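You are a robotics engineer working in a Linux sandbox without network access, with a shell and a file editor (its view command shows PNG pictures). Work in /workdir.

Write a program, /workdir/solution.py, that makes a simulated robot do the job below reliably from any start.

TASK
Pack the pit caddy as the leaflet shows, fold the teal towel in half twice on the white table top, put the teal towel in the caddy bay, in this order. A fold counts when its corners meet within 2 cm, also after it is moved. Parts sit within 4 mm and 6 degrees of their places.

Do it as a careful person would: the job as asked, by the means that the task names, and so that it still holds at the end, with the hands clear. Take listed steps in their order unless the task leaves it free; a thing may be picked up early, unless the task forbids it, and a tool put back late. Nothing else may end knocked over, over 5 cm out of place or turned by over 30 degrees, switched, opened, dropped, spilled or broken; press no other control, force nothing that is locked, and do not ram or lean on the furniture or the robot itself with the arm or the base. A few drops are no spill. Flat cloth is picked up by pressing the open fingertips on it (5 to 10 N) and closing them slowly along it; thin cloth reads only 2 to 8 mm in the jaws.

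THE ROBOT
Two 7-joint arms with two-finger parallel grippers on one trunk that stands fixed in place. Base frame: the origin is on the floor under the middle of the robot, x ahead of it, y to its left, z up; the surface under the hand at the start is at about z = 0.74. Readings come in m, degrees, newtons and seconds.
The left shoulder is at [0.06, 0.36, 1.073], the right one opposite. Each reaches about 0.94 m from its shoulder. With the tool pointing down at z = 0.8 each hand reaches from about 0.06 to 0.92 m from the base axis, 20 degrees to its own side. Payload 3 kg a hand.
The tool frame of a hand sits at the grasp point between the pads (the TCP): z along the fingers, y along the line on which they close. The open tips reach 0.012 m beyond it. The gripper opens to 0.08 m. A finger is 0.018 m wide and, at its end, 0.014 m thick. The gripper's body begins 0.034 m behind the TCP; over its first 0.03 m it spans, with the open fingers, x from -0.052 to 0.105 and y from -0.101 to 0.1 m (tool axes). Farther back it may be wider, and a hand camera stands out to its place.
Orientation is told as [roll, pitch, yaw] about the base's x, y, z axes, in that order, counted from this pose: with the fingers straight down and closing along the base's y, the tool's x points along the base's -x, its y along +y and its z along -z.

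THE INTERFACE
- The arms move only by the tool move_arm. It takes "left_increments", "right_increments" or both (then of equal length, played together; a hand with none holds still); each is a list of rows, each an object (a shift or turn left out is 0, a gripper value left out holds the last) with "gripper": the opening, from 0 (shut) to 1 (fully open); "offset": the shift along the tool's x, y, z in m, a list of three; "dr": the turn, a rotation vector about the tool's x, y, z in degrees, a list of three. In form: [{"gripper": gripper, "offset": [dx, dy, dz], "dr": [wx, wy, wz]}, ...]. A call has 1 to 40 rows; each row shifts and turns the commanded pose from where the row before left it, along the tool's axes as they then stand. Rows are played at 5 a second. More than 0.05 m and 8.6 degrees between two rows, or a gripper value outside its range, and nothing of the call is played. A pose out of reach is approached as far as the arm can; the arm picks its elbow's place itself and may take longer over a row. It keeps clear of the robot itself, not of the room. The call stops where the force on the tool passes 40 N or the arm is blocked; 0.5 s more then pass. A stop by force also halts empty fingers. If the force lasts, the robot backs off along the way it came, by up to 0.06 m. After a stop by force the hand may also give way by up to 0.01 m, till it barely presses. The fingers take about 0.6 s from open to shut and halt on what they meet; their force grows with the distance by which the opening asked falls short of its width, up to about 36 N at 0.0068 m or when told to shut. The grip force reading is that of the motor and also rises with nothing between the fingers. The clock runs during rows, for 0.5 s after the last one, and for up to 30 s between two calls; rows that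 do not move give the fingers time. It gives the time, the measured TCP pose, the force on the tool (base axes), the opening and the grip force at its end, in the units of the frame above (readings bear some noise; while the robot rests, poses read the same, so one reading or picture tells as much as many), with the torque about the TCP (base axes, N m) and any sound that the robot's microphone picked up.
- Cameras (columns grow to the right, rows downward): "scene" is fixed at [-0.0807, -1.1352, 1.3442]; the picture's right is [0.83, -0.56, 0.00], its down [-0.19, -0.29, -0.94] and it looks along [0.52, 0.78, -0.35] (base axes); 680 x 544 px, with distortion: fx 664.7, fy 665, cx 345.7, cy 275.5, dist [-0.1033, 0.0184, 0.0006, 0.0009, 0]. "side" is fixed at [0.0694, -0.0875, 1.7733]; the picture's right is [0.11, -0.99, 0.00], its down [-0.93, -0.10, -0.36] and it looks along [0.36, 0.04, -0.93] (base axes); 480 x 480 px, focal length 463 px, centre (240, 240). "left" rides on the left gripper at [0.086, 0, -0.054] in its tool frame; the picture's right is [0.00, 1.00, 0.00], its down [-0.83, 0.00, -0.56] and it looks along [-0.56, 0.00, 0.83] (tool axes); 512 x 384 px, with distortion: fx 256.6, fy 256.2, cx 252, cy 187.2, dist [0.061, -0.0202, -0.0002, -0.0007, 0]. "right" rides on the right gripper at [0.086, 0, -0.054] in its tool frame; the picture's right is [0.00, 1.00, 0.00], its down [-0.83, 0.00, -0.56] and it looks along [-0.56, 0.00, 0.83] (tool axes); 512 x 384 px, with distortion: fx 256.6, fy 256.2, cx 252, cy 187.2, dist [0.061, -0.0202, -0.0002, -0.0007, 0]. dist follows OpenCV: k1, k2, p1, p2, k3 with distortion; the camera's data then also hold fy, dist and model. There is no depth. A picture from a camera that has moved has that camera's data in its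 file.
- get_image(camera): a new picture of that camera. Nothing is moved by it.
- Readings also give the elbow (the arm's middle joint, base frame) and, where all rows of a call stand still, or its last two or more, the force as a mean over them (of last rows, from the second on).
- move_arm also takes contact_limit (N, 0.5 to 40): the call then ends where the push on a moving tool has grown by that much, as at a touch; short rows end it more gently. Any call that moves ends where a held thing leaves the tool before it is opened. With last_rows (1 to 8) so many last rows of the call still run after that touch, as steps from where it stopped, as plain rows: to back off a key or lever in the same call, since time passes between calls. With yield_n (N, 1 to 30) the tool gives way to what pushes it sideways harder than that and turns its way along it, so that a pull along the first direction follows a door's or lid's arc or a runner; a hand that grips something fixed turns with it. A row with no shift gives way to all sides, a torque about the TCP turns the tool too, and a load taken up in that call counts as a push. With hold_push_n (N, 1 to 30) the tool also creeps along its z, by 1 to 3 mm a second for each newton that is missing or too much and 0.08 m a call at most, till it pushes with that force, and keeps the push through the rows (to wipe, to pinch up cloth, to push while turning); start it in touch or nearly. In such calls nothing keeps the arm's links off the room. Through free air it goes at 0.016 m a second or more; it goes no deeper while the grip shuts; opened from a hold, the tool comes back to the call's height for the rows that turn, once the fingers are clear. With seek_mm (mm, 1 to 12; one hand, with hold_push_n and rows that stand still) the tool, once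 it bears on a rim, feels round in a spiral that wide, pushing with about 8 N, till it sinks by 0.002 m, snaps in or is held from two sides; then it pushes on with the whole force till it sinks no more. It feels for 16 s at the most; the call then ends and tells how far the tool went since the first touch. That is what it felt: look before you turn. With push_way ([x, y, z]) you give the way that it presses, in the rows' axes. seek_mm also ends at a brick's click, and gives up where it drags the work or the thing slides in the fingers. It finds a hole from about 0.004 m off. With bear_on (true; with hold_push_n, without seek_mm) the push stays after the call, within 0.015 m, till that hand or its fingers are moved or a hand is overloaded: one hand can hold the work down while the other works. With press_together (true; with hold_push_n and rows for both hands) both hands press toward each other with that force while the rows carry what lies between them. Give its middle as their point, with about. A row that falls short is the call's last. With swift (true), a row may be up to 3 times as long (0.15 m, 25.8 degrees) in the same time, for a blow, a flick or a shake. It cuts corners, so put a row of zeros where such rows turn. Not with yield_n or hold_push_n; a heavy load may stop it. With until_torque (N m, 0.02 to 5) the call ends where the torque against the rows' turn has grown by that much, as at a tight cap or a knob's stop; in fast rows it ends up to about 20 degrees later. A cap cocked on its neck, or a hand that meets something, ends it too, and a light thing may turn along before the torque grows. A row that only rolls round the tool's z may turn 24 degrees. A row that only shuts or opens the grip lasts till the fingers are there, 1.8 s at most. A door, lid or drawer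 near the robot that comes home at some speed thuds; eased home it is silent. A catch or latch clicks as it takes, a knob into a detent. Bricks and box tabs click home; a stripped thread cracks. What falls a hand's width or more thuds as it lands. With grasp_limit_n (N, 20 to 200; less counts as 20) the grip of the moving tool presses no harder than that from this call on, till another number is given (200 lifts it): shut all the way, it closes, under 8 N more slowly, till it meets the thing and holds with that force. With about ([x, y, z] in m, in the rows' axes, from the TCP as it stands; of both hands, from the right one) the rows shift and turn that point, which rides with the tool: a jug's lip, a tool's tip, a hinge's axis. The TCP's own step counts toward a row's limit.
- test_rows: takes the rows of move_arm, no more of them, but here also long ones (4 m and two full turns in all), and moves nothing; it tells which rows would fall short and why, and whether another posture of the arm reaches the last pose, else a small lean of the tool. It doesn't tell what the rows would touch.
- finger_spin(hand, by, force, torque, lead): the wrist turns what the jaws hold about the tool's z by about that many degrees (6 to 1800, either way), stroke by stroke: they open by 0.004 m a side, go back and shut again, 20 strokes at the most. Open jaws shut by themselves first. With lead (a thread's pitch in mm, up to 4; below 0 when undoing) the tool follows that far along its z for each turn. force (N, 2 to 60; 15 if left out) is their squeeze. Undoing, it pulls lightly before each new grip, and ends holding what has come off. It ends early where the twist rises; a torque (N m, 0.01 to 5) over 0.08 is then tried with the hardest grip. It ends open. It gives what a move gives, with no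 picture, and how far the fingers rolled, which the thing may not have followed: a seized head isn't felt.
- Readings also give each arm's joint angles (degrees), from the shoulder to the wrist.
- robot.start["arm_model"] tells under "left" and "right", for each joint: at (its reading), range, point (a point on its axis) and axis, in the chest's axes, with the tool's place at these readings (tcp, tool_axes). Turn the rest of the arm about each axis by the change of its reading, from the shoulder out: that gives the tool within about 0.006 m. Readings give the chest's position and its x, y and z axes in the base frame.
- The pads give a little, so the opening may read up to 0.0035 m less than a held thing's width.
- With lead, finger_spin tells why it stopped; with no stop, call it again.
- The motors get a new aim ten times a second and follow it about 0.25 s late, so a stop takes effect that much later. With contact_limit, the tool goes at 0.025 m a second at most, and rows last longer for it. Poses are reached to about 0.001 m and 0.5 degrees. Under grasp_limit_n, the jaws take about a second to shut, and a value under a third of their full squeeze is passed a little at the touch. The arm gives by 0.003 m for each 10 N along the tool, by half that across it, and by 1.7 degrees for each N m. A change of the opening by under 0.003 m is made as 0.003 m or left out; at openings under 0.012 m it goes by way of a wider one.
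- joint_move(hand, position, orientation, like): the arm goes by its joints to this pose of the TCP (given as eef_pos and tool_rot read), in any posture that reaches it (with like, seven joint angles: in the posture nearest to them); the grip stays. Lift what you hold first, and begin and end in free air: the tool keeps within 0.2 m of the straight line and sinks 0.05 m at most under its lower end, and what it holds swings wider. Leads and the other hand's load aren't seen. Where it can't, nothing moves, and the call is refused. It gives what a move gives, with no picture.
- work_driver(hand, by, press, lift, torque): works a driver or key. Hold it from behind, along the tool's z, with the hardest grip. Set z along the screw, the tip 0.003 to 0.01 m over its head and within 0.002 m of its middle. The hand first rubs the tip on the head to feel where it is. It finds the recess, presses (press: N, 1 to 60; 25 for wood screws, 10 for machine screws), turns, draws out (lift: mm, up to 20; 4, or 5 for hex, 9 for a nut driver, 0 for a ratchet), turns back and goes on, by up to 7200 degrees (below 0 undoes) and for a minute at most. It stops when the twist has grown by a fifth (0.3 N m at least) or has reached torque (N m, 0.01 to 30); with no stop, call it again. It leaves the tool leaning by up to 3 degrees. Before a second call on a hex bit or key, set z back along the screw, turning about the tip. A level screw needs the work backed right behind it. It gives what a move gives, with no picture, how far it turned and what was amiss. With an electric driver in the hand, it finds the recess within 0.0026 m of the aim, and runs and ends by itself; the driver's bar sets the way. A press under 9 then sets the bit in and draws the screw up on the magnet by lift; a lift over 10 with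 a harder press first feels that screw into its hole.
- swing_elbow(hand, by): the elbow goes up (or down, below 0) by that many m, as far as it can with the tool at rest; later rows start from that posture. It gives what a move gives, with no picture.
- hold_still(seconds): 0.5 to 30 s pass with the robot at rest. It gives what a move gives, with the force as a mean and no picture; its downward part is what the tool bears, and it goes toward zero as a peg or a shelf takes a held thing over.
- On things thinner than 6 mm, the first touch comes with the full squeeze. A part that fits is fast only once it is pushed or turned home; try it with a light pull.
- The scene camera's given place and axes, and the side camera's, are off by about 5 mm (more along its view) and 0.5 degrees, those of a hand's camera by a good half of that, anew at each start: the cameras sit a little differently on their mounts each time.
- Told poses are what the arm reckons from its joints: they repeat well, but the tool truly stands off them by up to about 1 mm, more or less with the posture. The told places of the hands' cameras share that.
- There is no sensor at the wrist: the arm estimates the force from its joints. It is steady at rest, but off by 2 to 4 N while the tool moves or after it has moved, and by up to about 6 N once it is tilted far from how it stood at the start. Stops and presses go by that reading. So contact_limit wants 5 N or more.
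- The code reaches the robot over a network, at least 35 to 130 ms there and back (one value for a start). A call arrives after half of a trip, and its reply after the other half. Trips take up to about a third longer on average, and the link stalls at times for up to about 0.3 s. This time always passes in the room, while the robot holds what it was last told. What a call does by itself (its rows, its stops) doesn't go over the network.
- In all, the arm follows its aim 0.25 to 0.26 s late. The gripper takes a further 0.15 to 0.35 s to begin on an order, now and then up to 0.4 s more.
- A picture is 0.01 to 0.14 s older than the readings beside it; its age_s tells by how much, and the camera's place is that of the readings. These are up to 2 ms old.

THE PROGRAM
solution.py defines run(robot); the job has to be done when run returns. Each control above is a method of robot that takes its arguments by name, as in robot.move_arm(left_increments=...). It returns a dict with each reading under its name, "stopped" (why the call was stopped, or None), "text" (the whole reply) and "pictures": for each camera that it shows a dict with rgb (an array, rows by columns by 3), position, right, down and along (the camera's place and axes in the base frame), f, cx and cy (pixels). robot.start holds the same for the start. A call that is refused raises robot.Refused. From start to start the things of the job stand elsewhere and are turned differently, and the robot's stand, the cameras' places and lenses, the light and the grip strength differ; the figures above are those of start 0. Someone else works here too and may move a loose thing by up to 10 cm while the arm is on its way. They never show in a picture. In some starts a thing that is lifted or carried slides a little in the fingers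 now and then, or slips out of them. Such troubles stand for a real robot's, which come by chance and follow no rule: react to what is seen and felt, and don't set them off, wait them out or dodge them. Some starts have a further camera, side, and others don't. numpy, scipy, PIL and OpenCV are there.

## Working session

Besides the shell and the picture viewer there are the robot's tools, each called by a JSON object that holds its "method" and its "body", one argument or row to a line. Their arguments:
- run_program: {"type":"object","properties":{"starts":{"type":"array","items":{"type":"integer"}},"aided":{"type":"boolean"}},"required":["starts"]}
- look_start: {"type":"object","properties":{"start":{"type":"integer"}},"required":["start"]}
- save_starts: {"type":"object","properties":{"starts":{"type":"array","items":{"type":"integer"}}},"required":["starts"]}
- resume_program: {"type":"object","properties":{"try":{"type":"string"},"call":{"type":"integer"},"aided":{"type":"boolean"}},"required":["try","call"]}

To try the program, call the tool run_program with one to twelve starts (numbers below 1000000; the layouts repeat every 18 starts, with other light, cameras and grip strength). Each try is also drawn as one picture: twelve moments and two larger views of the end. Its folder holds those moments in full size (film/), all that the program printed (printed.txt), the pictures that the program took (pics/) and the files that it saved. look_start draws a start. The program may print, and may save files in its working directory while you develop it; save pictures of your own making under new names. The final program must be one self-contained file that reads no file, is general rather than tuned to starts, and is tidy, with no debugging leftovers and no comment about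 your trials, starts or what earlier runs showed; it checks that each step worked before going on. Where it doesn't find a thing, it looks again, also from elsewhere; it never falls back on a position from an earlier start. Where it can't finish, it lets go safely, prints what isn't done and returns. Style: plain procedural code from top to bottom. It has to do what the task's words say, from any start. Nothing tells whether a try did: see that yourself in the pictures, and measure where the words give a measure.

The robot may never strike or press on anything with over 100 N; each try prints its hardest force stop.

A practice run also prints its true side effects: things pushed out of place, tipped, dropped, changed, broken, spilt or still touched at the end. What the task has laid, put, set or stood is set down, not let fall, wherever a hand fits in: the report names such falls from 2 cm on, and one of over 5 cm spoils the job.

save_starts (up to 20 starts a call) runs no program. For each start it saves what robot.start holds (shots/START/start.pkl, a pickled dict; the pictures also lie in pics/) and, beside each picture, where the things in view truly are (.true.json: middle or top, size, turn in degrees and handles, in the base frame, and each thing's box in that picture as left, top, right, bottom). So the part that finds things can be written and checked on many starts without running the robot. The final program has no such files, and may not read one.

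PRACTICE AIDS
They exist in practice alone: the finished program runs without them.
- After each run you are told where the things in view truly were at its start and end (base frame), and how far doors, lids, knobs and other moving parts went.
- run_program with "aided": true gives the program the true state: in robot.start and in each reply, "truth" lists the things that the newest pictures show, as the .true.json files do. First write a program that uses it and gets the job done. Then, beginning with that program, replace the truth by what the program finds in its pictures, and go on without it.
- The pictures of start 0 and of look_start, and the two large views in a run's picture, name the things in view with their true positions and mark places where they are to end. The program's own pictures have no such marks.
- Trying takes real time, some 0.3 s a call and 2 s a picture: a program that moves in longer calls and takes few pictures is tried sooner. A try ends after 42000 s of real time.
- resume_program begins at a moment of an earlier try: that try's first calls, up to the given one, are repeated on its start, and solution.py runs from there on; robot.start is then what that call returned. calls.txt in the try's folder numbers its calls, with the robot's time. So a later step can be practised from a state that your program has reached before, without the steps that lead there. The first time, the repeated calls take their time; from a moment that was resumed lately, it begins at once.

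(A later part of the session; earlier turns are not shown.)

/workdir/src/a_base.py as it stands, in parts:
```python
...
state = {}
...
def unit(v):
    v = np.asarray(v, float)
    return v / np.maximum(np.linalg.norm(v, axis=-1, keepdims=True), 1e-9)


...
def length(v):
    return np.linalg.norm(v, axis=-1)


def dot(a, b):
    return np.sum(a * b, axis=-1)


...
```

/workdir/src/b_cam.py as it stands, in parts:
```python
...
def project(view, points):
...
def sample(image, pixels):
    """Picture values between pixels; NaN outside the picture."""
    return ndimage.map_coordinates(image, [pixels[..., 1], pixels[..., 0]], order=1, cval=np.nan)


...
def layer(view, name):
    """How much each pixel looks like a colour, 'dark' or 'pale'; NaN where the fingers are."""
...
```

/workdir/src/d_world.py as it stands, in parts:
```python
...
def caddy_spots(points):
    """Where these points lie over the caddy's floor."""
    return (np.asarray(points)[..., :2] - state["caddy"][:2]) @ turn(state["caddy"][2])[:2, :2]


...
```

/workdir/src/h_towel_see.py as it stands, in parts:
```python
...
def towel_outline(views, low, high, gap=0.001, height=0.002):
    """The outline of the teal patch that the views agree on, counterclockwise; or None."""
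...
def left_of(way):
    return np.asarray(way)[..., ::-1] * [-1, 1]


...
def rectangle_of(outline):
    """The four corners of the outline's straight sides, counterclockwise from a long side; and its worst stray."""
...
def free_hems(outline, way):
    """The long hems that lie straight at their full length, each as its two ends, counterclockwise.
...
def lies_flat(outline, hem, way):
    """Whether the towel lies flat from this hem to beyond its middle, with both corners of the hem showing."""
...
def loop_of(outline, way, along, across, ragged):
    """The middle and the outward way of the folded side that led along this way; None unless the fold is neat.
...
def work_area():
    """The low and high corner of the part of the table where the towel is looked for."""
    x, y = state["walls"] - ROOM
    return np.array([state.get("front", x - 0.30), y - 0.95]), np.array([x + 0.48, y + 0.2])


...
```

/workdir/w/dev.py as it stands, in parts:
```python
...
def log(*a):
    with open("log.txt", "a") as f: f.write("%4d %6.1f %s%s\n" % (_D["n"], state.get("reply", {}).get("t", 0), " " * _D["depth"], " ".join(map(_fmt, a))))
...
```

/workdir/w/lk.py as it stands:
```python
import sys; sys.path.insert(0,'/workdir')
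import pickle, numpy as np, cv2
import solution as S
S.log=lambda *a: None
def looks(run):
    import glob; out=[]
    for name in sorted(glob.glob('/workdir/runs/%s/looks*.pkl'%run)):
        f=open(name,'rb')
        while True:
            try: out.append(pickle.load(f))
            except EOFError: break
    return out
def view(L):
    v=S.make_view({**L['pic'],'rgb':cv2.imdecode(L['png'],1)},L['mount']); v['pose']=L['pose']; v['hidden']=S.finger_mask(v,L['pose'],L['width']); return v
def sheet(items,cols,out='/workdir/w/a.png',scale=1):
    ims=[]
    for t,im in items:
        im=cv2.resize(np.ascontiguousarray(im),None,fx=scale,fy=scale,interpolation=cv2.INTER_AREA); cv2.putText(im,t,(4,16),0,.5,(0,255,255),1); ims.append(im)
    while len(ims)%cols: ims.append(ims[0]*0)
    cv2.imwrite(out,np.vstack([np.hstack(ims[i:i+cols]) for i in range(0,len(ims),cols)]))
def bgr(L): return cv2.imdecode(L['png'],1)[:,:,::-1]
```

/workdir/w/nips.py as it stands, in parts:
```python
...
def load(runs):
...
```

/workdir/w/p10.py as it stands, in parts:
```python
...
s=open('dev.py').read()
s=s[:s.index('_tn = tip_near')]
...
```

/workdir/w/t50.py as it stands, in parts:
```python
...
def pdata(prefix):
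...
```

```bash
cd /workdir/w; cat > t59.py <<'E'
from lk import *
import glob,os
def fdata(prefix):
    name='/workdir/w/fd_%s.pkl'%prefix
    if os.path.exists(name): return pickle.load(open(name,'rb'))
    out=[]
    for d in sorted(glob.glob('/workdir/runs/%s_*'%prefix)):
        run=d.split('/')[-1]; Ls=[L for L in looks(run) if L['by']=='see_towel']; Ls.sort(key=lambda L:L['n']); pairs=list(zip(Ls[::2],Ls[1::2]))
        if not os.path.exists(d+'/state.pkl'): continue
        S.state.update(pickle.load(open(d+'/state.pkl','rb')))
        last={}
        for p in pairs: last[p[0]['state']['rounds']]=p
        for r,p in last.items():
            q=last.get(r-1)
            if q and p[0]['state']['folds']==1 and q[0]['state']['folds']==0:
                e=dict(run=run,n=p[0]['n'],after=p,before=q)
                for k in('before','after'):
                    S.state.update(e[k][0]['state']); e['o_'+k]=S.towel_outline([view(L) for L in e[k]],*S.work_area())
                    e['tc_'+k]=np.array([t for t in e[k][1]['truth'] if 'towel' in t['name']][0]['own_corners']); e['w_'+k]=S.state['way']
                out.append(e)
    pickle.dump(out,open(name,'wb')); return out
if __name__=='__main__':
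  rows=[]
  for p in('096','097','101','102'):
    for e in fdata(p):
        S.state.update(e['after'][0]['state']); w=e['w_after']; wb=e['w_before']; tb,ta=e['tc_before'],e['tc_after']
        ok=S.loop_of(e['o_after'],w,*S.STRIP) is not None
        hems=S.free_hems(e['o_before'],wb); flat=any(S.lies_flat(e['o_before'],h,wb) for h in hems)
        cs,_=S.rectangle_of(e['o_after']); dev=S.length(ta[:,None,:2]-cs).min(1)*1000
        ahead=(tb[:,:2]-tb[:,:2].mean(0))@w>0
        rows.append((flat,ok,bool(w@wb>0),e['run'][-2:],e['n'],'bottom',dev[ahead].round().astype(int),'top',dev[~ahead].round().astype(int),'ztop',((ta[~ahead,2]-.74)*1000).round().astype(int)))
  for r in sorted(rows,key=lambda r:r[:3]):
    if r[1] or r[0]: print('flat' if r[0] else '----','ok' if r[1] else 'no','held=bottom' if r[2] else 'held=top   ',*r[3:])
E
python3 t59.py
```

```text
Traceback (most recent call last):
  File "/workdir/w/t59.py", line 28, in <module>
    hems=S.free_hems(e['o_before'],wb); flat=any(S.lies_flat(e['o_before'],h,wb) for h in hems)
  File "/workdir/solution.py", line 2305, in g
    try: r = f(*a, **k)
             ~^^^^^^^^^
  File "/workdir/solution.py", line 1454, in free_hems
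    and -0.02 < tucked < (0.1 if left_of(ahead) @ way > 0.7 else 0.022)):
                                 ~~~~~~~~~~~~~~~^~~~~
ValueError: matmul: Input operand 1 does not have enough dimensions (has 0, gufunc core with signature (n?,k),(k,m?)->(n?,m?) requires 1)
```

```bash
cd /workdir/w; sed -i "s/wb=e\['w_before'\];/wb=e['w_before'] if e['w_before'] is not None else np.zeros(2);/" t59.py; python3 t59.py
```

```text
---- ok held=top    46 834 bottom [ 8 18] top [3 6] ztop [16 10]
---- ok held=top    64 677 bottom [4 6] top [ 3 72] ztop [1 1]
---- ok held=bottom 62 924 bottom [10  4] top [3 5] ztop [1 1]
flat no held=top    40 649 bottom [18  6] top [27 34] ztop [1 4]
flat no held=top    43 1025 bottom [34 62  9] top [2] ztop [1]
flat no held=top    48 1146 bottom [13 15] top [3 6] ztop [1 1]
flat no held=top    48 1199 bottom [ 5 40] top [ 1 12] ztop [ 1 11]
flat no held=top    51 818 bottom [4 5] top [35 54] ztop [3 2]
flat no held=top    52 909 bottom [23 10] top [23  6] ztop [21 23]
flat no held=bottom 45 695 bottom [ 4 12] top [17 30] ztop [15  1]
flat no held=bottom 50 555 bottom [14  8] top [ 8 10] ztop [ 1 15]
flat no held=bottom 57 1098 bottom [14 42] top [25 13] ztop [ 2 41]
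flat no held=bottom 60 851 bottom [46  3] top [ 1 37] ztop [1 3]
flat no held=bottom 60 909 bottom [ 7 49] top [55  7] ztop [1 4]
flat no held=bottom 71 1355 bottom [25 10] top [15  7] ztop [ 8 22]
flat no held=bottom 74 1454 bottom [ 7 30] top [10  6] ztop [18 11]
flat no held=bottom 74 1685 bottom [33 35] top [11 10] ztop [11  1]
flat no held=bottom 77 1392 bottom [46  2] top [18 11] ztop [25  8]
flat ok held=top    40 800 bottom [21  3] top [ 8 12] ztop [4 2]
flat ok held=top    41 485 bottom [10 10] top [2 7] ztop [8 1]
flat ok held=top    43 1077 bottom [11  4] top [ 6 37] ztop [ 9 10]
flat ok held=top    48 620 bottom [8 5] top [ 5 15] ztop [ 8 15]
flat ok held=top    51 565 bottom [11  6] top [3 3] ztop [1 2]
flat ok held=top    51 989 bottom [5 8] top [24  4] ztop [ 9 13]
flat ok held=top    53 748 bottom [15 10] top [8 4] ztop [4 1]
flat ok held=top    56 787 bottom [ 5 35] top [2 5] ztop [ 3 15]
flat ok held=top    58 536 bottom [11  8] top [ 5 21] ztop [1 3]
flat ok held=top    58 824 bottom [11  5] top [ 8 10] ztop [8 4]
flat ok held=top    58 1102 bottom [12 10] top [ 4 28] ztop [ 8 26]
flat ok held=top    66 1606 bottom [7 8] top [4 1] ztop [3 3]
flat ok held=top    69 1456 bottom [8 4] top [1 6] ztop [9 5]
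flat ok held=top    71 1413 bottom [ 1 13] top [7 8] ztop [ 7 19]
flat ok held=top    72 508 bottom [ 9 11] top [ 4 11] ztop [4 1]
flat ok held=top    74 943 bottom [8 5] top [5 1] ztop [3 3]
flat ok held=top    75 538 bottom [10  8] top [5 6] ztop [1 5]
flat ok held=top    78 619 bottom [ 6 32] top [10  6] ztop [ 6 17]
flat ok held=bottom 38 645 bottom [6 2] top [5 9] ztop [12  1]
flat ok held=bottom 39 497 bottom [ 9 11] top [6 7] ztop [ 3 11]
flat ok held=bottom 39 853 bottom [12  9] top [ 5 10] ztop [ 2 14]
flat ok held=bottom 40 494 bottom [ 3 20] top [3 7] ztop [9 5]
flat ok held=bottom 42 779 bottom [12 12] top [3 7] ztop [2 1]
flat ok held=bottom 42 1001 bottom [11  5] top [ 4 14] ztop [ 8 10]
flat ok held=bottom 43 673 bottom [ 9 34] top [7 2] ztop [3 4]
flat ok held=bottom 43 1255 bottom [26 14] top [2 7] ztop [ 1 10]
flat ok held=bottom 44 687 bottom [ 6 19] top [2 5] ztop [3 5]
flat ok held=bottom 44 796 bottom [11  6] top [ 7 23] ztop [ 5 15]
flat ok held=bottom 45 454 bottom [8 9] top [2 3] ztop [3 9]
flat ok held=bottom 45 814 bottom [9 9] top [2 2] ztop [ 1 12]
flat ok held=bottom 46 522 bottom [ 8 15] top [2 7] ztop [6 2]
flat ok held=bottom 49 1001 bottom [5 4] top [21 14] ztop [4 7]
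flat ok held=bottom 50 813 bottom [3 8] top [19  4] ztop [13 14]
flat ok held=bottom 52 680 bottom [11  5  9] top [6] ztop [1]
flat ok held=bottom 53 992 bottom [10  8] top [ 8 10] ztop [23  2]
flat ok held=bottom 54 939 bottom [38  9] top [6 8] ztop [ 1 23]
flat ok held=bottom 54 1236 bottom [34  8] top [7 6] ztop [ 7 14]
flat ok held=bottom 55 1081 bottom [7 6] top [4 7] ztop [ 1 14]
flat ok held=bottom 56 524 bottom [7 5] top [3 1] ztop [3 2]
flat ok held=bottom 56 1140 bottom [ 4 10] top [4 3] ztop [ 4 21]
flat ok held=bottom 57 688 bottom [12 11] top [ 2 34] ztop [18  1]
flat ok held=bottom 59 579 bottom [14 20] top [8 8] ztop [1 9]
flat ok held=bottom 60 789 bottom [5 1] top [23 10] ztop [1 6]
flat ok held=bottom 60 1061 bottom [ 9 21] top [5 2] ztop [ 1 11]
flat ok held=bottom 62 1530 bottom [5 4] top [5 7] ztop [20  1]
flat ok held=bottom 63 752 bottom [40  2] top [4 3] ztop [1 6]
flat ok held=bottom 63 1688 bottom [5 7] top [4 2] ztop [21 11]
flat ok held=bottom 64 1214 bottom [5 8] top [9 5] ztop [13  3]
flat ok held=bottom 64 1474 bottom [ 7 18] top [5 5] ztop [1 2]
flat ok held=bottom 65 901 bottom [ 7 13] top [4 4] ztop [2 9]
flat ok held=bottom 65 1154 bottom [8 4] top [6 3] ztop [14  8]
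flat ok held=bottom 65 1496 bottom [ 8 11] top [1 8] ztop [ 1 19]
flat ok held=bottom 67 1635 bottom [ 5 19] top [20  1] ztop [23 13]
flat ok held=bottom 68 637 bottom [38 35] top [6 5] ztop [4 1]
flat ok held=bottom 68 774 bottom [11  4] top [6 3] ztop [20  1]
flat ok held=bottom 68 1021 bottom [41  3] top [ 1 38] ztop [10  1]
flat ok held=bottom 71 785 bottom [ 5 10] top [4 5] ztop [ 9 13]
flat ok held=bottom 76 870 bottom [11 14] top [ 8 13] ztop [15 27]
```

```bash
cd /workdir/w; ls -t *.py | head -12; cat t55.py | cut -c1-330; timeout 500 python3 t55.py 2>&1 | tail -40 | cut -c1-200
```

```text
t59.py
t58.py
t57.py
t56.py
t55.py
t54.py
t53.py
t52.py
t51.py
t43.py
e5.py
dev.py
from mine import *
from t54 import rounds
from collections import defaultdict
rows=[]
for p in('096','097','101','102'):
    D=defaultdict(list)
    for e in data(p): D[e['run']].append(e)
    hist={}; R=rounds(p)
    for i,r in enumerate(R):
        H=hist.setdefault(r['run'],[[] for _ in range(4)])
        if r['kind']!='lift' or not r['g']: continue
        e=[e for e in D[r['run']] if e['n']<=r['n']][-1]; o=e['o']; ids=[]
        for g in r['g'].values():
            d=np.linalg.norm(r['tc'][:,:2]-g[:2],axis=1); k=int(d.argmin()); ids.append(k)
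            j=np.linalg.norm(o-r['tc'][k,:2],axis=1).argmin(); oo=np.roll(o,-j,0); inward=S.left_of(S.unit(oo[15]-oo[-15]))
            if d[k]<.06: H[k].append((abs(S.wrap(g[5]+90-S.heading(inward),180)),d[k],i,abs(S.wrap(g[5]-S.heading(inward))),g[4]))
        if r['c']!='long' or i+1>=len(R) or R[i+1]['run']!=r['run']: continue
        nx=[x for x in D[r['run']] if x['n']>r['n']]; nx=nx[1] if len(nx)>1 and nx[1]['n']-nx[0]['n']<10 else nx[0]
        hems=[h for h in S.free_hems(nx['o'],nx['way']) if S.left_of(S.unit(h[1]-h[0]))@nx['way']>.7]
        for k in set(range(4))-set(ids):
            c=nx['tc'][k]; err=np.linalg.norm(np.c_[hems[0],[.741]*2]-c,axis=1).min() if hems else np.nan
            rows.append(dict(p=p,n=len(H[k]),last=H[k][-1] if H[k] else None,err=err*1000,z=(c[2]-.74)*1000,sp=r['hang'][-1],age=i-H[k][-1][2] if H[k] else 0))
pickle.dump(rows,open('t55.pkl','wb'))
def show(name,f):
    T=defaultdict(list)
    for r in rows: T[f(r)].append(r)
    print(name)
    for k in sorted(T,key=str):
        e=np.array([r['err'] for r in T[k]]); ok=e[np.isfinite(e)]
        if len(ok): print('  %-12s n%3d hem %.2f  err med %.0f  <12: %.2f  z med %.0f'%(k,len(e),len(ok)/len(e),np.median(ok),np.mean(ok<12),np.median([r['z'] for r in T[k]])))
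show('batch',lambda r:r['p']); show('grips',lambda r:min(r['n'],7)); show('closing',lambda r:r['last'] and int((r['last'][0]+7)//22.5))
show('dist',lambda r:r['last'] and int(r['last'][1]*1000//8*8)); show('age',lambda r:min(r['age'],4)); show('spacing',lambda r:int(r['sp']*50)*2); show('pitch',lambda r:r['last'] and r['last'][4]); show('facing',lambda r:r['last'] and int(r['last'][3]//36))
  1            n 67 hem 0.54  err med 12  <12: 0.58  z med 5
  2            n245 hem 0.64  err med 9  <12: 0.59  z med 4
  3            n154 hem 0.61  err med 13  <12: 0.47  z med 3
  4            n 33 hem 0.48  err med 7  <12: 0.75  z med 3
  None         n 41 hem 0.44  err med 6  <12: 0.78  z med 1
dist
  0            n 11 hem 0.55  err med 17  <12: 0.17  z med 5
  16           n164 hem 0.65  err med 12  <12: 0.52  z med 6
  24           n194 hem 0.61  err med 9  <12: 0.61  z med 3
  32           n 70 hem 0.51  err med 8  <12: 0.67  z med 1
  40           n 45 hem 0.44  err med 10  <12: 0.55  z med 7
  48           n 13 hem 0.69  err med 8  <12: 0.67  z med 5
  56           n  8 hem 0.38  err med 11  <12: 0.67  z med 5
  8            n 48 hem 0.52  err med 14  <12: 0.44  z med 4
  None         n 41 hem 0.44  err med 6  <12: 0.78  z med 1
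age
  0            n 41 hem 0.44  err med 6  <12: 0.78  z med 1
  1            n375 hem 0.61  err med 10  <12: 0.56  z med 3
  2            n 93 hem 0.57  err med 9  <12: 0.66  z med 3
  3            n 34 hem 0.56  err med 13  <12: 0.47  z med 7
  4            n 51 hem 0.43  err med 14  <12: 0.50  z med 4
spacing
  28           n 46 hem 0.17  err med 15  <12: 0.38  z med 5
  30           n 78 hem 0.21  err med 8  <12: 0.69  z med 4
  32           n112 hem 0.52  err med 11  <12: 0.55  z med 4
  34           n192 hem 0.84  err med 9  <12: 0.59  z med 2
  36           n 90 hem 0.84  err med 11  <12: 0.58  z med 6
  38           n 24 hem 0.75  err med 8  <12: 0.61  z med 5
  40           n  6 hem 0.67  err med 15  <12: 0.25  z med 14
pitch
  -15.0        n444 hem 0.59  err med 11  <12: 0.54  z med 4
  12.0         n109 hem 0.56  err med 9  <12: 0.66  z med 3
  None         n 41 hem 0.44  err med 6  <12: 0.78  z med 1
facing
  0            n193 hem 0.60  err med 12  <12: 0.49  z med 3
  1            n290 hem 0.62  err med 10  <12: 0.60  z med 4
  2            n 58 hem 0.43  err med 8  <12: 0.64  z med 3
  3            n  2 hem 0.50  err med 28  <12: 0.00  z med 12
  4            n 10 hem 0.40  err med 8  <12: 1.00  z med 3
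  None         n 41 hem 0.44  err med 6  <12: 0.78  z med 1
```

```bash
cd /workdir/w; cat > t60.py <<'E'
from t59 import *
def rise(views,o,tip,inward,ground=0):
    """apparent heights along the outline round the tip"""
    k=S.length(o-tip).argmin(); idx=(k+np.arange(-25,26))%len(o); pts=o[idx]; out=-S.left_of(S.unit(o[(idx+4)%len(o)]-o[idx-4]))
    hs=np.arange(-.006,.04,.0005); res=np.full(len(pts),np.nan); best=np.zeros(len(pts))
    for v in views:
        sl=S.dot(pts-v['at'][:2],out)/(v['at'][2]-S.state['table'])
        P=np.dstack([np.broadcast_to(pts[:,None],(len(pts),len(hs),2)),np.broadcast_to(S.state['table']+hs,(len(pts),len(hs)))])
        t=S.sample(S.layer(v,'teal'),S.project(v,P)); h=hs[0]+(t>.45).sum(1)*.0005; ok=(sl>.45)&(sl>best)&np.isfinite(t).all(1)
        res[ok]=h[ok]; best[ok]=sl[ok]
    return res
if __name__=='__main__':
  rows=[]
  for p in('096','097','101','102'):
    for e in fdata(p):
        S.state.update(e['after'][0]['state']); w=e['w_after']; ta=e['tc_after']; o=e['o_after']
        if S.loop_of(o,w,*S.STRIP) is None: continue
        cs,_=S.rectangle_of(o); V=[view(L) for L in e['after']]
        for k in np.argsort(cs@w)[:2]:
            near=ta[np.argsort(S.length(ta[:,:2]-cs[k]))[:2]]; r=rise(V,o,cs[k],None)*1000
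            f=lambda a: np.nanmax(a) if np.isfinite(a).any() else np.nan
            rows.append(((near[:,2].max()-.74)*1000,S.length(near[:,:2]-cs[k]).max()*1000,f(r[20:31]),f(r[12:39]),f(r),int(e['run'][-2:]),e['n']))
  rows=np.array(rows); np.save('t60.npy',rows)
  im=np.full((420,1260,3),255,np.uint8)
  for j in range(3):
    for g in range(0,41,10): cv2.line(im,(j*420+g*10,0),(j*420+g*10,400),(220,220,220)); cv2.line(im,(j*420,400-g*10),(j*420+400,400-g*10),(220,220,220))
    for r in rows:
        if np.isfinite(r[2+j]): cv2.circle(im,(j*420+int(r[0]*10),400-int(r[2+j]*10)),3,(0,0,255) if r[1]>23 else (0,120,0),-1)
  cv2.imwrite('a.png',im); print(len(rows),np.isnan(rows[:,2]).sum())
E
python3 t60.py
```

```text
122 0
```

View /workdir/w/a.png

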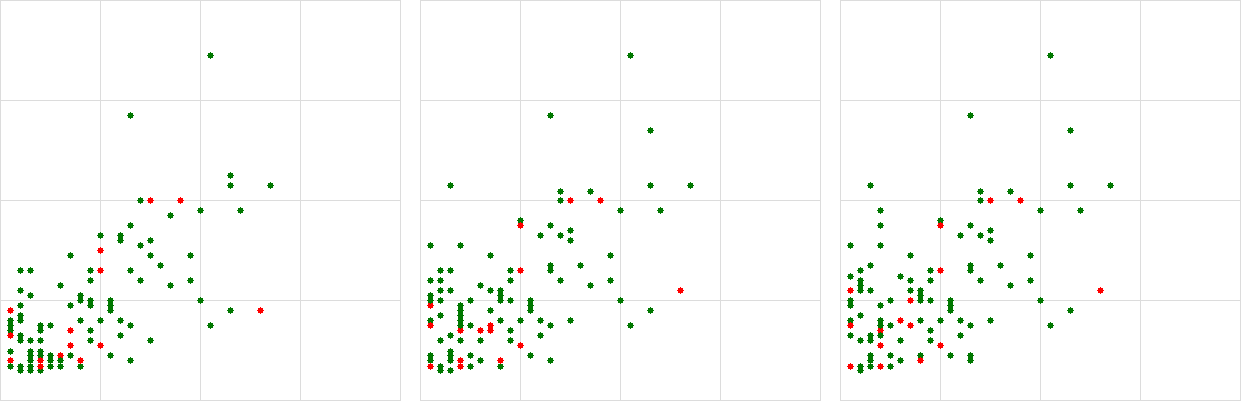

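```bash
cd /workdir/w; cat > t61.py <<'E'
from t59 import *
rows=[]; ims=[]
for p in('096','097','101','102'):
    for e in fdata(p):
        S.state.update(e['after'][0]['state']); w=e['w_after']; ta=e['tc_after']; tb=e['tc_before']; o=e['o_after']
        L=S.loop_of(o,w,*S.STRIP)
        if L is None: continue
        cs,stray=S.rectangle_of(o); V=[view(x) for x in e['after']]; w=L[1]; ahead=(tb[:,:2]-tb[:,:2].mean(0))@w
        for k in np.argsort(cs@w)[:2]:
            ids=np.argsort(S.length(ta[:,:2]-cs[k]))[:2]; ids=ids[np.argsort(-ahead[ids])]; c=cs[k]; s=S.left_of(w)*np.sign(S.left_of(w)@(cs.mean(0)-c))
            d=ta[ids,:2]-c; q=np.c_[d@w,d@s,ta[ids,2]-.74]*1000; wid=np.sort(S.length(cs-c))[1]*1000; g=S.length(q[0,:2]-q[1,:2])
            rows.append((g,e['run'][-2:],e['n'],round(wid),q.round().astype(int).tolist(),round(stray*1000,1)))
            if g>17:
                u=np.arange(-.015,.15,.001); P=c+u[:,None,None]*w+u[None,:95,None]*s; P=np.dstack([P,np.full(P.shape[:2],.744)]); row=[]
                for v in sorted(V,key=lambda v:S.length(v['at'][:2]-c)):
                    im=np.nan_to_num(S.sample(S.layer(v,'bright'),S.project(v,P))).astype(np.float32)
                    im=np.log(cv2.GaussianBlur(im,(0,0),.8)+1e-3); row.append(cv2.cvtColor(np.uint8(np.clip(128+(im-np.median(im[25:,25:]))*300,0,255)),cv2.COLOR_GRAY2BGR))
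                for j,x in enumerate(q): cv2.circle(row[0],(int(x[1]+15),int(x[0]+15)),2,((0,0,255),(0,200,0))[j],1)
                cv2.putText(row[0],'%s %d w%d'%(e['run'][-2:],g,wid),(18,120),0,.4,(255,0,0),1); ims.append((g,np.hstack(row)))
rows.sort()
print('good widths',np.percentile([r[3] for r in rows if r[0]<15],[0,5,25,50,75,90,95,100]))
for r in rows:
    if r[0]>17: print(round(r[0]),*r[1:])
ims=[im for _,im in sorted(ims,key=lambda x:x[0])]
while len(ims)%7: ims.append(ims[0]*0)
cv2.imwrite('a.png',np.vstack([np.hstack(ims[i:i+7]) for i in range(0,len(ims),7)]))
E
python3 t61.py
```

```text
good widths [127. 128. 132. 134. 136. 136. 137. 138.]
17 48 620 132 [[2, -4, 2], [11, 10, 15]] 5.3
18 50 813 132 [[3, 1, 1], [3, 19, 13]] 8.3
20 67 1635 129 [[12, 15, 13], [-1, -1, 13]] 6.9
21 58 536 134 [[8, -2, 1], [9, 19, 3]] 6.3
22 58 1102 133 [[10, 2, 9], [15, 24, 26]] 7.4
22 49 1001 128 [[5, -1, 1], [0, 21, 4]] 7.2
24 43 1255 132 [[21, 15, 7], [2, 0, 1]] 6.3
26 51 989 132 [[4, -3, 10], [10, 22, 9]] 7.0
30 43 673 138 [[30, 15, 1], [8, -4, 4]] 6.9
30 54 1236 134 [[28, 19, 1], [7, -3, 7]] 8.7
31 78 619 132 [[28, 15, 1], [4, -4, 8]] 5.8
31 56 787 130 [[32, 15, 13], [5, 0, 15]] 7.0
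32 57 688 134 [[28, 20, 1], [2, 1, 18]] 7.7
32 43 1077 135 [[32, 19, 10], [6, -1, 9]] 6.1
34 54 939 131 [[28, 26, 1], [5, 1, 1]] 9.1
37 63 752 132 [[40, -2, 1], [3, 2, 1]] 5.3
39 68 1021 133 [[38, -1, 1], [-1, -1, 10]] 2.3
39 68 1021 135 [[41, -2, 1], [2, -2, 4]] 2.3
40 68 637 147 [[34, -9, 1], [-4, 3, 1]] 6.0
44 68 637 124 [[38, 6, 1], [-5, -4, 4]] 6.0
77 64 677 141 [[75, 26, 1], [2, -1, 1]] 7.3
```

View /workdir/w/a.png

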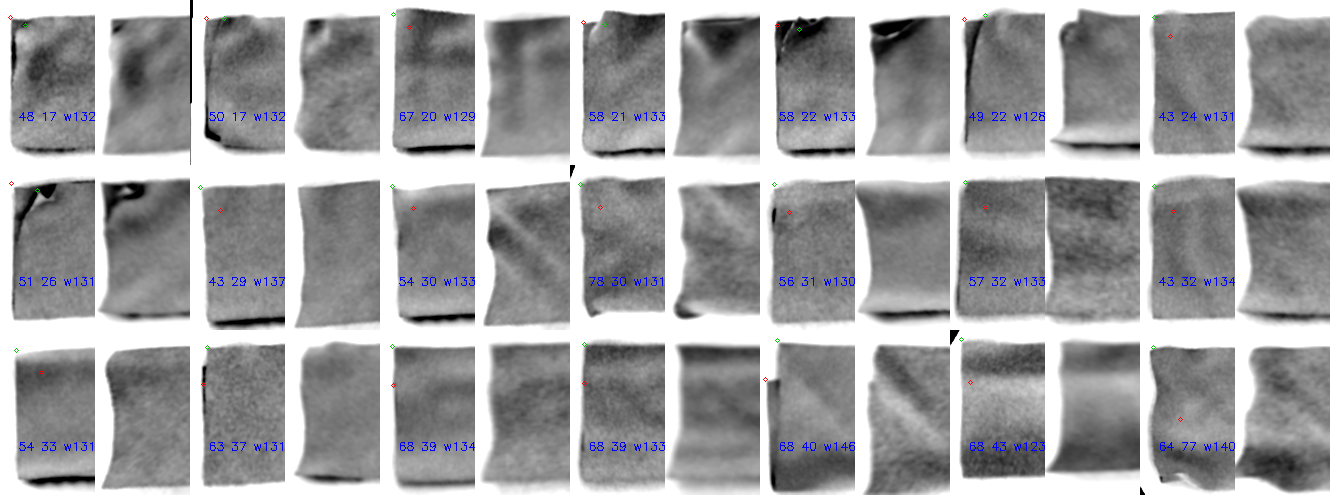

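```bash
cd /workdir/w; cat > t62.py <<'E'
from t60 import *
from t50 import pdata
from scipy import ndimage
def rough(v,c,w,s,z,lo=.010,hi=.06,sig=1.6):
    u=np.arange(-.005,hi+.01,.001); P=c+u[:,None,None]*w+u[None,:,None]*s; P=np.dstack([P,np.full(P.shape[:2],z)]); px=S.project(v,P)
    im=np.log(np.nan_to_num(S.sample(S.layer(v,'bright'),px))+1e-3); teal=np.nan_to_num(S.sample(S.layer(v,'teal'),px))>.45
    m=ndimage.binary_erosion(teal,iterations=7)&(u[:,None]>lo)&(u[None]>lo)&(u[:,None]<hi)&(u[None]<hi)
    return ndimage.gaussian_gradient_magnitude(im,sig)[m].max(initial=0)
if __name__=='__main__':
  rows=[]
  for p in('096','097','101','102'):
    PK=pdata(p)
    for e in fdata(p):
        S.state.update(e['after'][0]['state']); w=e['w_after']; ta=e['tc_after']; tb=e['tc_before']; o=e['o_after']; wb=e['w_before'] if e['w_before'] is not None else np.zeros(2)
        L=S.loop_of(o,w,*S.STRIP)
        if L is None: continue
        cs,stray=S.rectangle_of(o); V=[view(x) for x in e['after']]; w=L[1]; ahead=(tb[:,:2]-tb[:,:2].mean(0))@w; F=[]; T=[]
        for k in np.argsort(cs@w)[:2]:
            ids=np.argsort(S.length(ta[:,:2]-cs[k]))[:2]; ids=ids[np.argsort(-ahead[ids])]; c=cs[k]; s=S.left_of(w)*np.sign(S.left_of(w)@(cs.mean(0)-c))
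            hb=(tb[ids[0],:2]-tb[ids[1],:2])@wb>0; vs=sorted(V,key=lambda v:S.length(v['at'][:2]-c))
            F.append([np.nanmax(rise(V,o,c,None)[20:31])*1000,rough(vs[0],c,w,s,.744)*1000,rough(vs[1],c,w,s,.744)*1000,S.length(o-c).min()*1000]); T.append([S.length(ta[ids[0],:2]-c)*1000,S.length(ta[ids[1],:2]-c)*1000,(ta[ids,2].max()-.74)*1000])
        pk=[k for k in PK if k['run']==e['run'] and 0<k['L']['n']-e['n']<140]; gs=[round(1000*S.length(k['tc'][:,None]-k['tc']).max()) for k in pk]
        rows.append((min(gs[1:] or gs or [999]),e['run'][-2:],e['n'],'hb' if hb else 'ht','feat',np.max(F,0).round().astype(int),'true',np.max(T,0).round().astype(int),gs))
  for r in sorted(rows,key=lambda r:r[:3]): print(*r[1:])
E
python3 t62.py
```

```text
51 565 ht feat [11 27 36  7] true [11  3  2] [14, 8, 6]
45 814 hb feat [ 8 22 28  7] true [ 9  2 12] [14, 15, 8]
40 800 ht feat [16 36 33 10] true [21 12 14] [25, 21, 9]
56 524 hb feat [13 26 24  6] true [7 3 3] [12, 11, 9]
72 508 ht feat [ 7 35 45 12] true [11 11  4] [19, 18, 10]
45 454 hb feat [ 6 24 28  5] true [9 3 9] [24, 24, 12]
58 536 ht feat [ 5 49 53  8] true [11 21  3] [19, 17, 12]
58 824 ht feat [10 42 45  6] true [11 10  8] [26, 19, 12]
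63 1688 hb feat [10 49 28  5] true [ 7  4 21] [19, 14, 12, 13]
38 645 hb feat [16 27 24  7] true [ 9  5 12] [21, 20, 13]
46 522 hb feat [10 23 30  9] true [15  7  6] [13, 13, 73]
66 1606 ht feat [10 46 36  6] true [8 4 3] [17, 16, 13, 14]
75 538 ht feat [ 3 22 32  9] true [10  6  5] [22, 13, 14]
48 620 ht feat [10 64 54  6] true [ 8 15 15] [26, 21, 15]
43 673 hb feat [ 7 20 19  8] true [34  9  4] [18, 17, 17]
53 992 hb feat [22 25 23 10] true [10 10 23] [35, 20, 17]
65 1154 hb feat [12 30 32  5] true [ 8  6 14] [18, 17]
62 1530 hb feat [19 29 22  7] true [ 7  5 20] [21, 19]
52 680 hb feat [14 33 33  8] true [11  6 19] [25, 21, 22]
69 1456 ht feat [14 31 36  6] true [8 6 9] [21]
50 813 hb feat [12 36 60  8] true [ 8 19 14] [17, 25, 22]
59 579 hb feat [19 48 38  9] true [20  8 17] [26, 22, 65]
65 901 hb feat [12 35 36  7] true [13  4  9] [19, 22]
78 619 ht feat [12 28 33  7] true [32  6 17] [23, 24, 22]
67 1635 hb feat [29 85 75  8] true [19 20 23] [37, 35, 63, 24]
57 688 hb feat [20 64 54 10] true [34 11 18] [28, 28, 26]
71 1413 ht feat [12 51 51  8] true [13  8 19] [26]
56 1140 hb feat [34 29 34 10] true [10  4 21] [30, 28, 27]
55 1081 hb feat [20 40 35  9] true [ 7  7 14] [18, 30, 34]
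58 1102 ht feat [ 10  94 140   9] true [12 28 26] [26, 31, 35]
51 989 ht feat [ 18 231 116   8] true [ 8 24 13] [41]
43 1255 hb feat [13 41 43  8] true [26  7 13] [43]
54 939 hb feat [ 22 126  54  11] true [38  8 23] [46]
49 1001 hb feat [  5 112  43  10] true [ 5 21  7] [53]
68 1021 hb feat [ 6 30 28  3] true [41  3 10] [55, 59, 60]
65 1496 hb feat [14 29 33  6] true [11  8 19] [63]
60 1061 hb feat [ 8 49 46  8] true [21  9 13] [69]
43 1077 ht feat [15 32 37  8] true [37  6 10] [81]
42 1001 ht feat [16 41 41  9] true [14  5 10] [85]
44 687 hb feat [19 29 30  8] true [19  6 24] [125]
44 796 hb feat [14 41 49  8] true [23  7 15] [125]
56 787 ht feat [20 35 33  9] true [35  5 15] [145]
39 497 hb feat [10 16 16  6] true [11  7 11] []
39 853 hb feat [12 26 23 11] true [12 10 14] []
40 494 hb feat [16 60 35  8] true [20  7 12] []
41 485 ht feat [ 8 36 27 10] true [10  7  8] []
42 779 hb feat [ 8 52 60 12] true [12 12 10] []
46 834 ht feat [ 14 115  33  10] true [ 8 18 16] []
53 748 ht feat [ 7 33 22 11] true [15  8  4] []
54 1236 hb feat [ 16 112  36   9] true [34  7 14] []
60 789 hb feat [  5 140  56  13] true [10 23  6] []
62 924 hb feat [ 8 26 20  8] true [10  4  9] []
63 752 hb feat [12 29 24  8] true [40  4  6] []
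64 677 hb feat [ 3 31 29  5] true [79  6  5] []
64 1214 hb feat [ 4 26 24  4] true [ 8  9 13] []
64 1474 hb feat [ 7 26 34  7] true [18  7 12] []
68 637 hb feat [ 7 50 35  7] true [38  6  4] []
68 774 hb feat [10 32 28  6] true [11  6 20] []
71 785 hb feat [13 52 35  6] true [10  5 13] []
74 943 ht feat [ 4 38 28  7] true [8 5 3] []
76 870 hb feat [22 43 32 11] true [14 13 27] []
```

```bash
cd /workdir/w; cat > t63.py <<'E'
from t62 import *
R={True:[],False:[]}
for p in('096','097','101','102'):
    for e in pdata(p):
        S.state.update(e['L']['state']); o=e['o']; cs,stray=S.rectangle_of(o); tc=e['tc']; g=1000*S.length(tc[:,None]-tc).max(); w=S.state['way']
        bay=bool((np.abs(S.caddy_spots(o)-S.BAY)<S.BAY_HALF+.002).all())
        if S.loop_of(o,w,*S.PACKET) is None: continue
        k=S.length(cs-tc[:,:2].mean(0)).argmin(); v=view(e['L']); a,b=S.unit(cs[k-1]-cs[k]),S.unit(cs[k-3]-cs[k])
        R[bay].append((round(g),round(1000*rough(v,cs[k],a,b,.744,hi=.08)),round(1000*S.length(o-cs[k]).min())))
for b in R: print(b,' '.join('%d:%d/%d'%x for x in sorted(R[b])))
for s in (72,75,78):
    Ls=looks('102_start%d'%s); Ls.sort(key=lambda L:L['n']); T=[L for L in Ls if L['by']=='look_at_tip']
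    for lo,hi in zip(T[::2],T[1::2]):
        top=[L for L in Ls if L['n']<lo['n'] and L['by']=='look_from'][-1]; S.state.update(hi['state']); V=[view(x) for x in (top,lo,hi)]
        o=S.towel_outline(V,*S.work_area(),height=.004); cs,_=S.rectangle_of(o); tc=np.array([t for t in hi['truth'] if 'towel' in t['name']][0]['own_corners'])
        k=S.length(cs-tc[:,:2].mean(0)).argmin(); a,b=S.unit(cs[k-1]-cs[k]),S.unit(cs[k-3]-cs[k])
        print(s,lo['n'],round(1000*(tc[:,2].max()-.74)),(rise(V,o,cs[k],None)[15:36:2]*1000).round(),[round(1000*rough(v,cs[k],a,b,.744,hi=.08)) for v in V],V[1]['at'][2].round(3))
E
python3 t63.py
```

```text
True 6:26/3 8:26/3 9:33/3 9:36/4 10:32/5 12:22/3 12:23/5 12:31/2 12:48/2 13:22/6 13:36/2 13:42/3 14:28/9 14:38/3 15:28/2 17:20/4 17:21/2 22:24/3 22:33/2 22:128/4 26:77/3 27:26/4 35:216/5 63:231/5 65:227/6 73:87/7
False 8:27/3 11:32/3 12:32/5 13:23/4 13:24/8 13:28/3 14:23/2 14:29/3 14:30/4 15:20/3 16:40/3 17:23/5 17:24/2 17:31/2 17:44/5 17:55/4 18:24/2 18:29/8 18:34/7 18:38/2 19:20/2 19:29/6 19:33/4 19:40/5 19:44/3 19:46/2 20:25/3 20:26/9 21:20/1 21:25/8 21:29/10 21:30/1 21:33/1 21:34/3 22:25/10 22:26/8 22:28/5 23:23/2 24:28/6 24:29/3 24:33/5 25:31/8 25:32/1 25:116/6 26:25/5 26:26/9 26:27/1 26:67/4 28:28/5 28:63/3 28:66/5 30:21/2 31:271/4 35:20/4 35:30/2 37:32/2 41:18/1 43:75/7 46:28/8 55:34/2 59:25/3
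72 564 9 [11. 11. 10. 10.  9.  8.  5.  5.  5.  5.  5.] [35, 23, 31] 0.861
72 576 8 [10. 10. 10.  9.  8.  7.  5.  5.  5.  5.  5.] [35, 26, 29] 0.86
72 608 14 [15. 16. 15. 14. 14. 12. 11. 10.  9.  8.  8.] [32, 22, 25] 0.86
75 586 3 [11. 13. 14. 12. 10.  8.  8.  7.  7.  7.  8.] [24, 27, 19] 0.86
75 612 7 [20. 19. 16. 16. 14. 12. 10. 10. 10. 10. 11.] [28, 25, 27] 0.861
78 667 25 [10. 10. 12. 13. 15. 20. 21. 20. 20. 19. 19.] [29, 20, 25] 0.866
78 679 22 [10. 10. 12. 12. 14. 19. 20. 20. 20. 19. 19.] [29, 25, 22] 0.866
78 705 27 [15. 16. 18. 20. 22. 26. 24. 24. 23. 22. 21.] [24, 20, 24] 0.866
78 711 27 [15. 16. 18. 20. 23. 26. 25. 24. 24. 22. 22.] [24, 21, 19] 0.865
```

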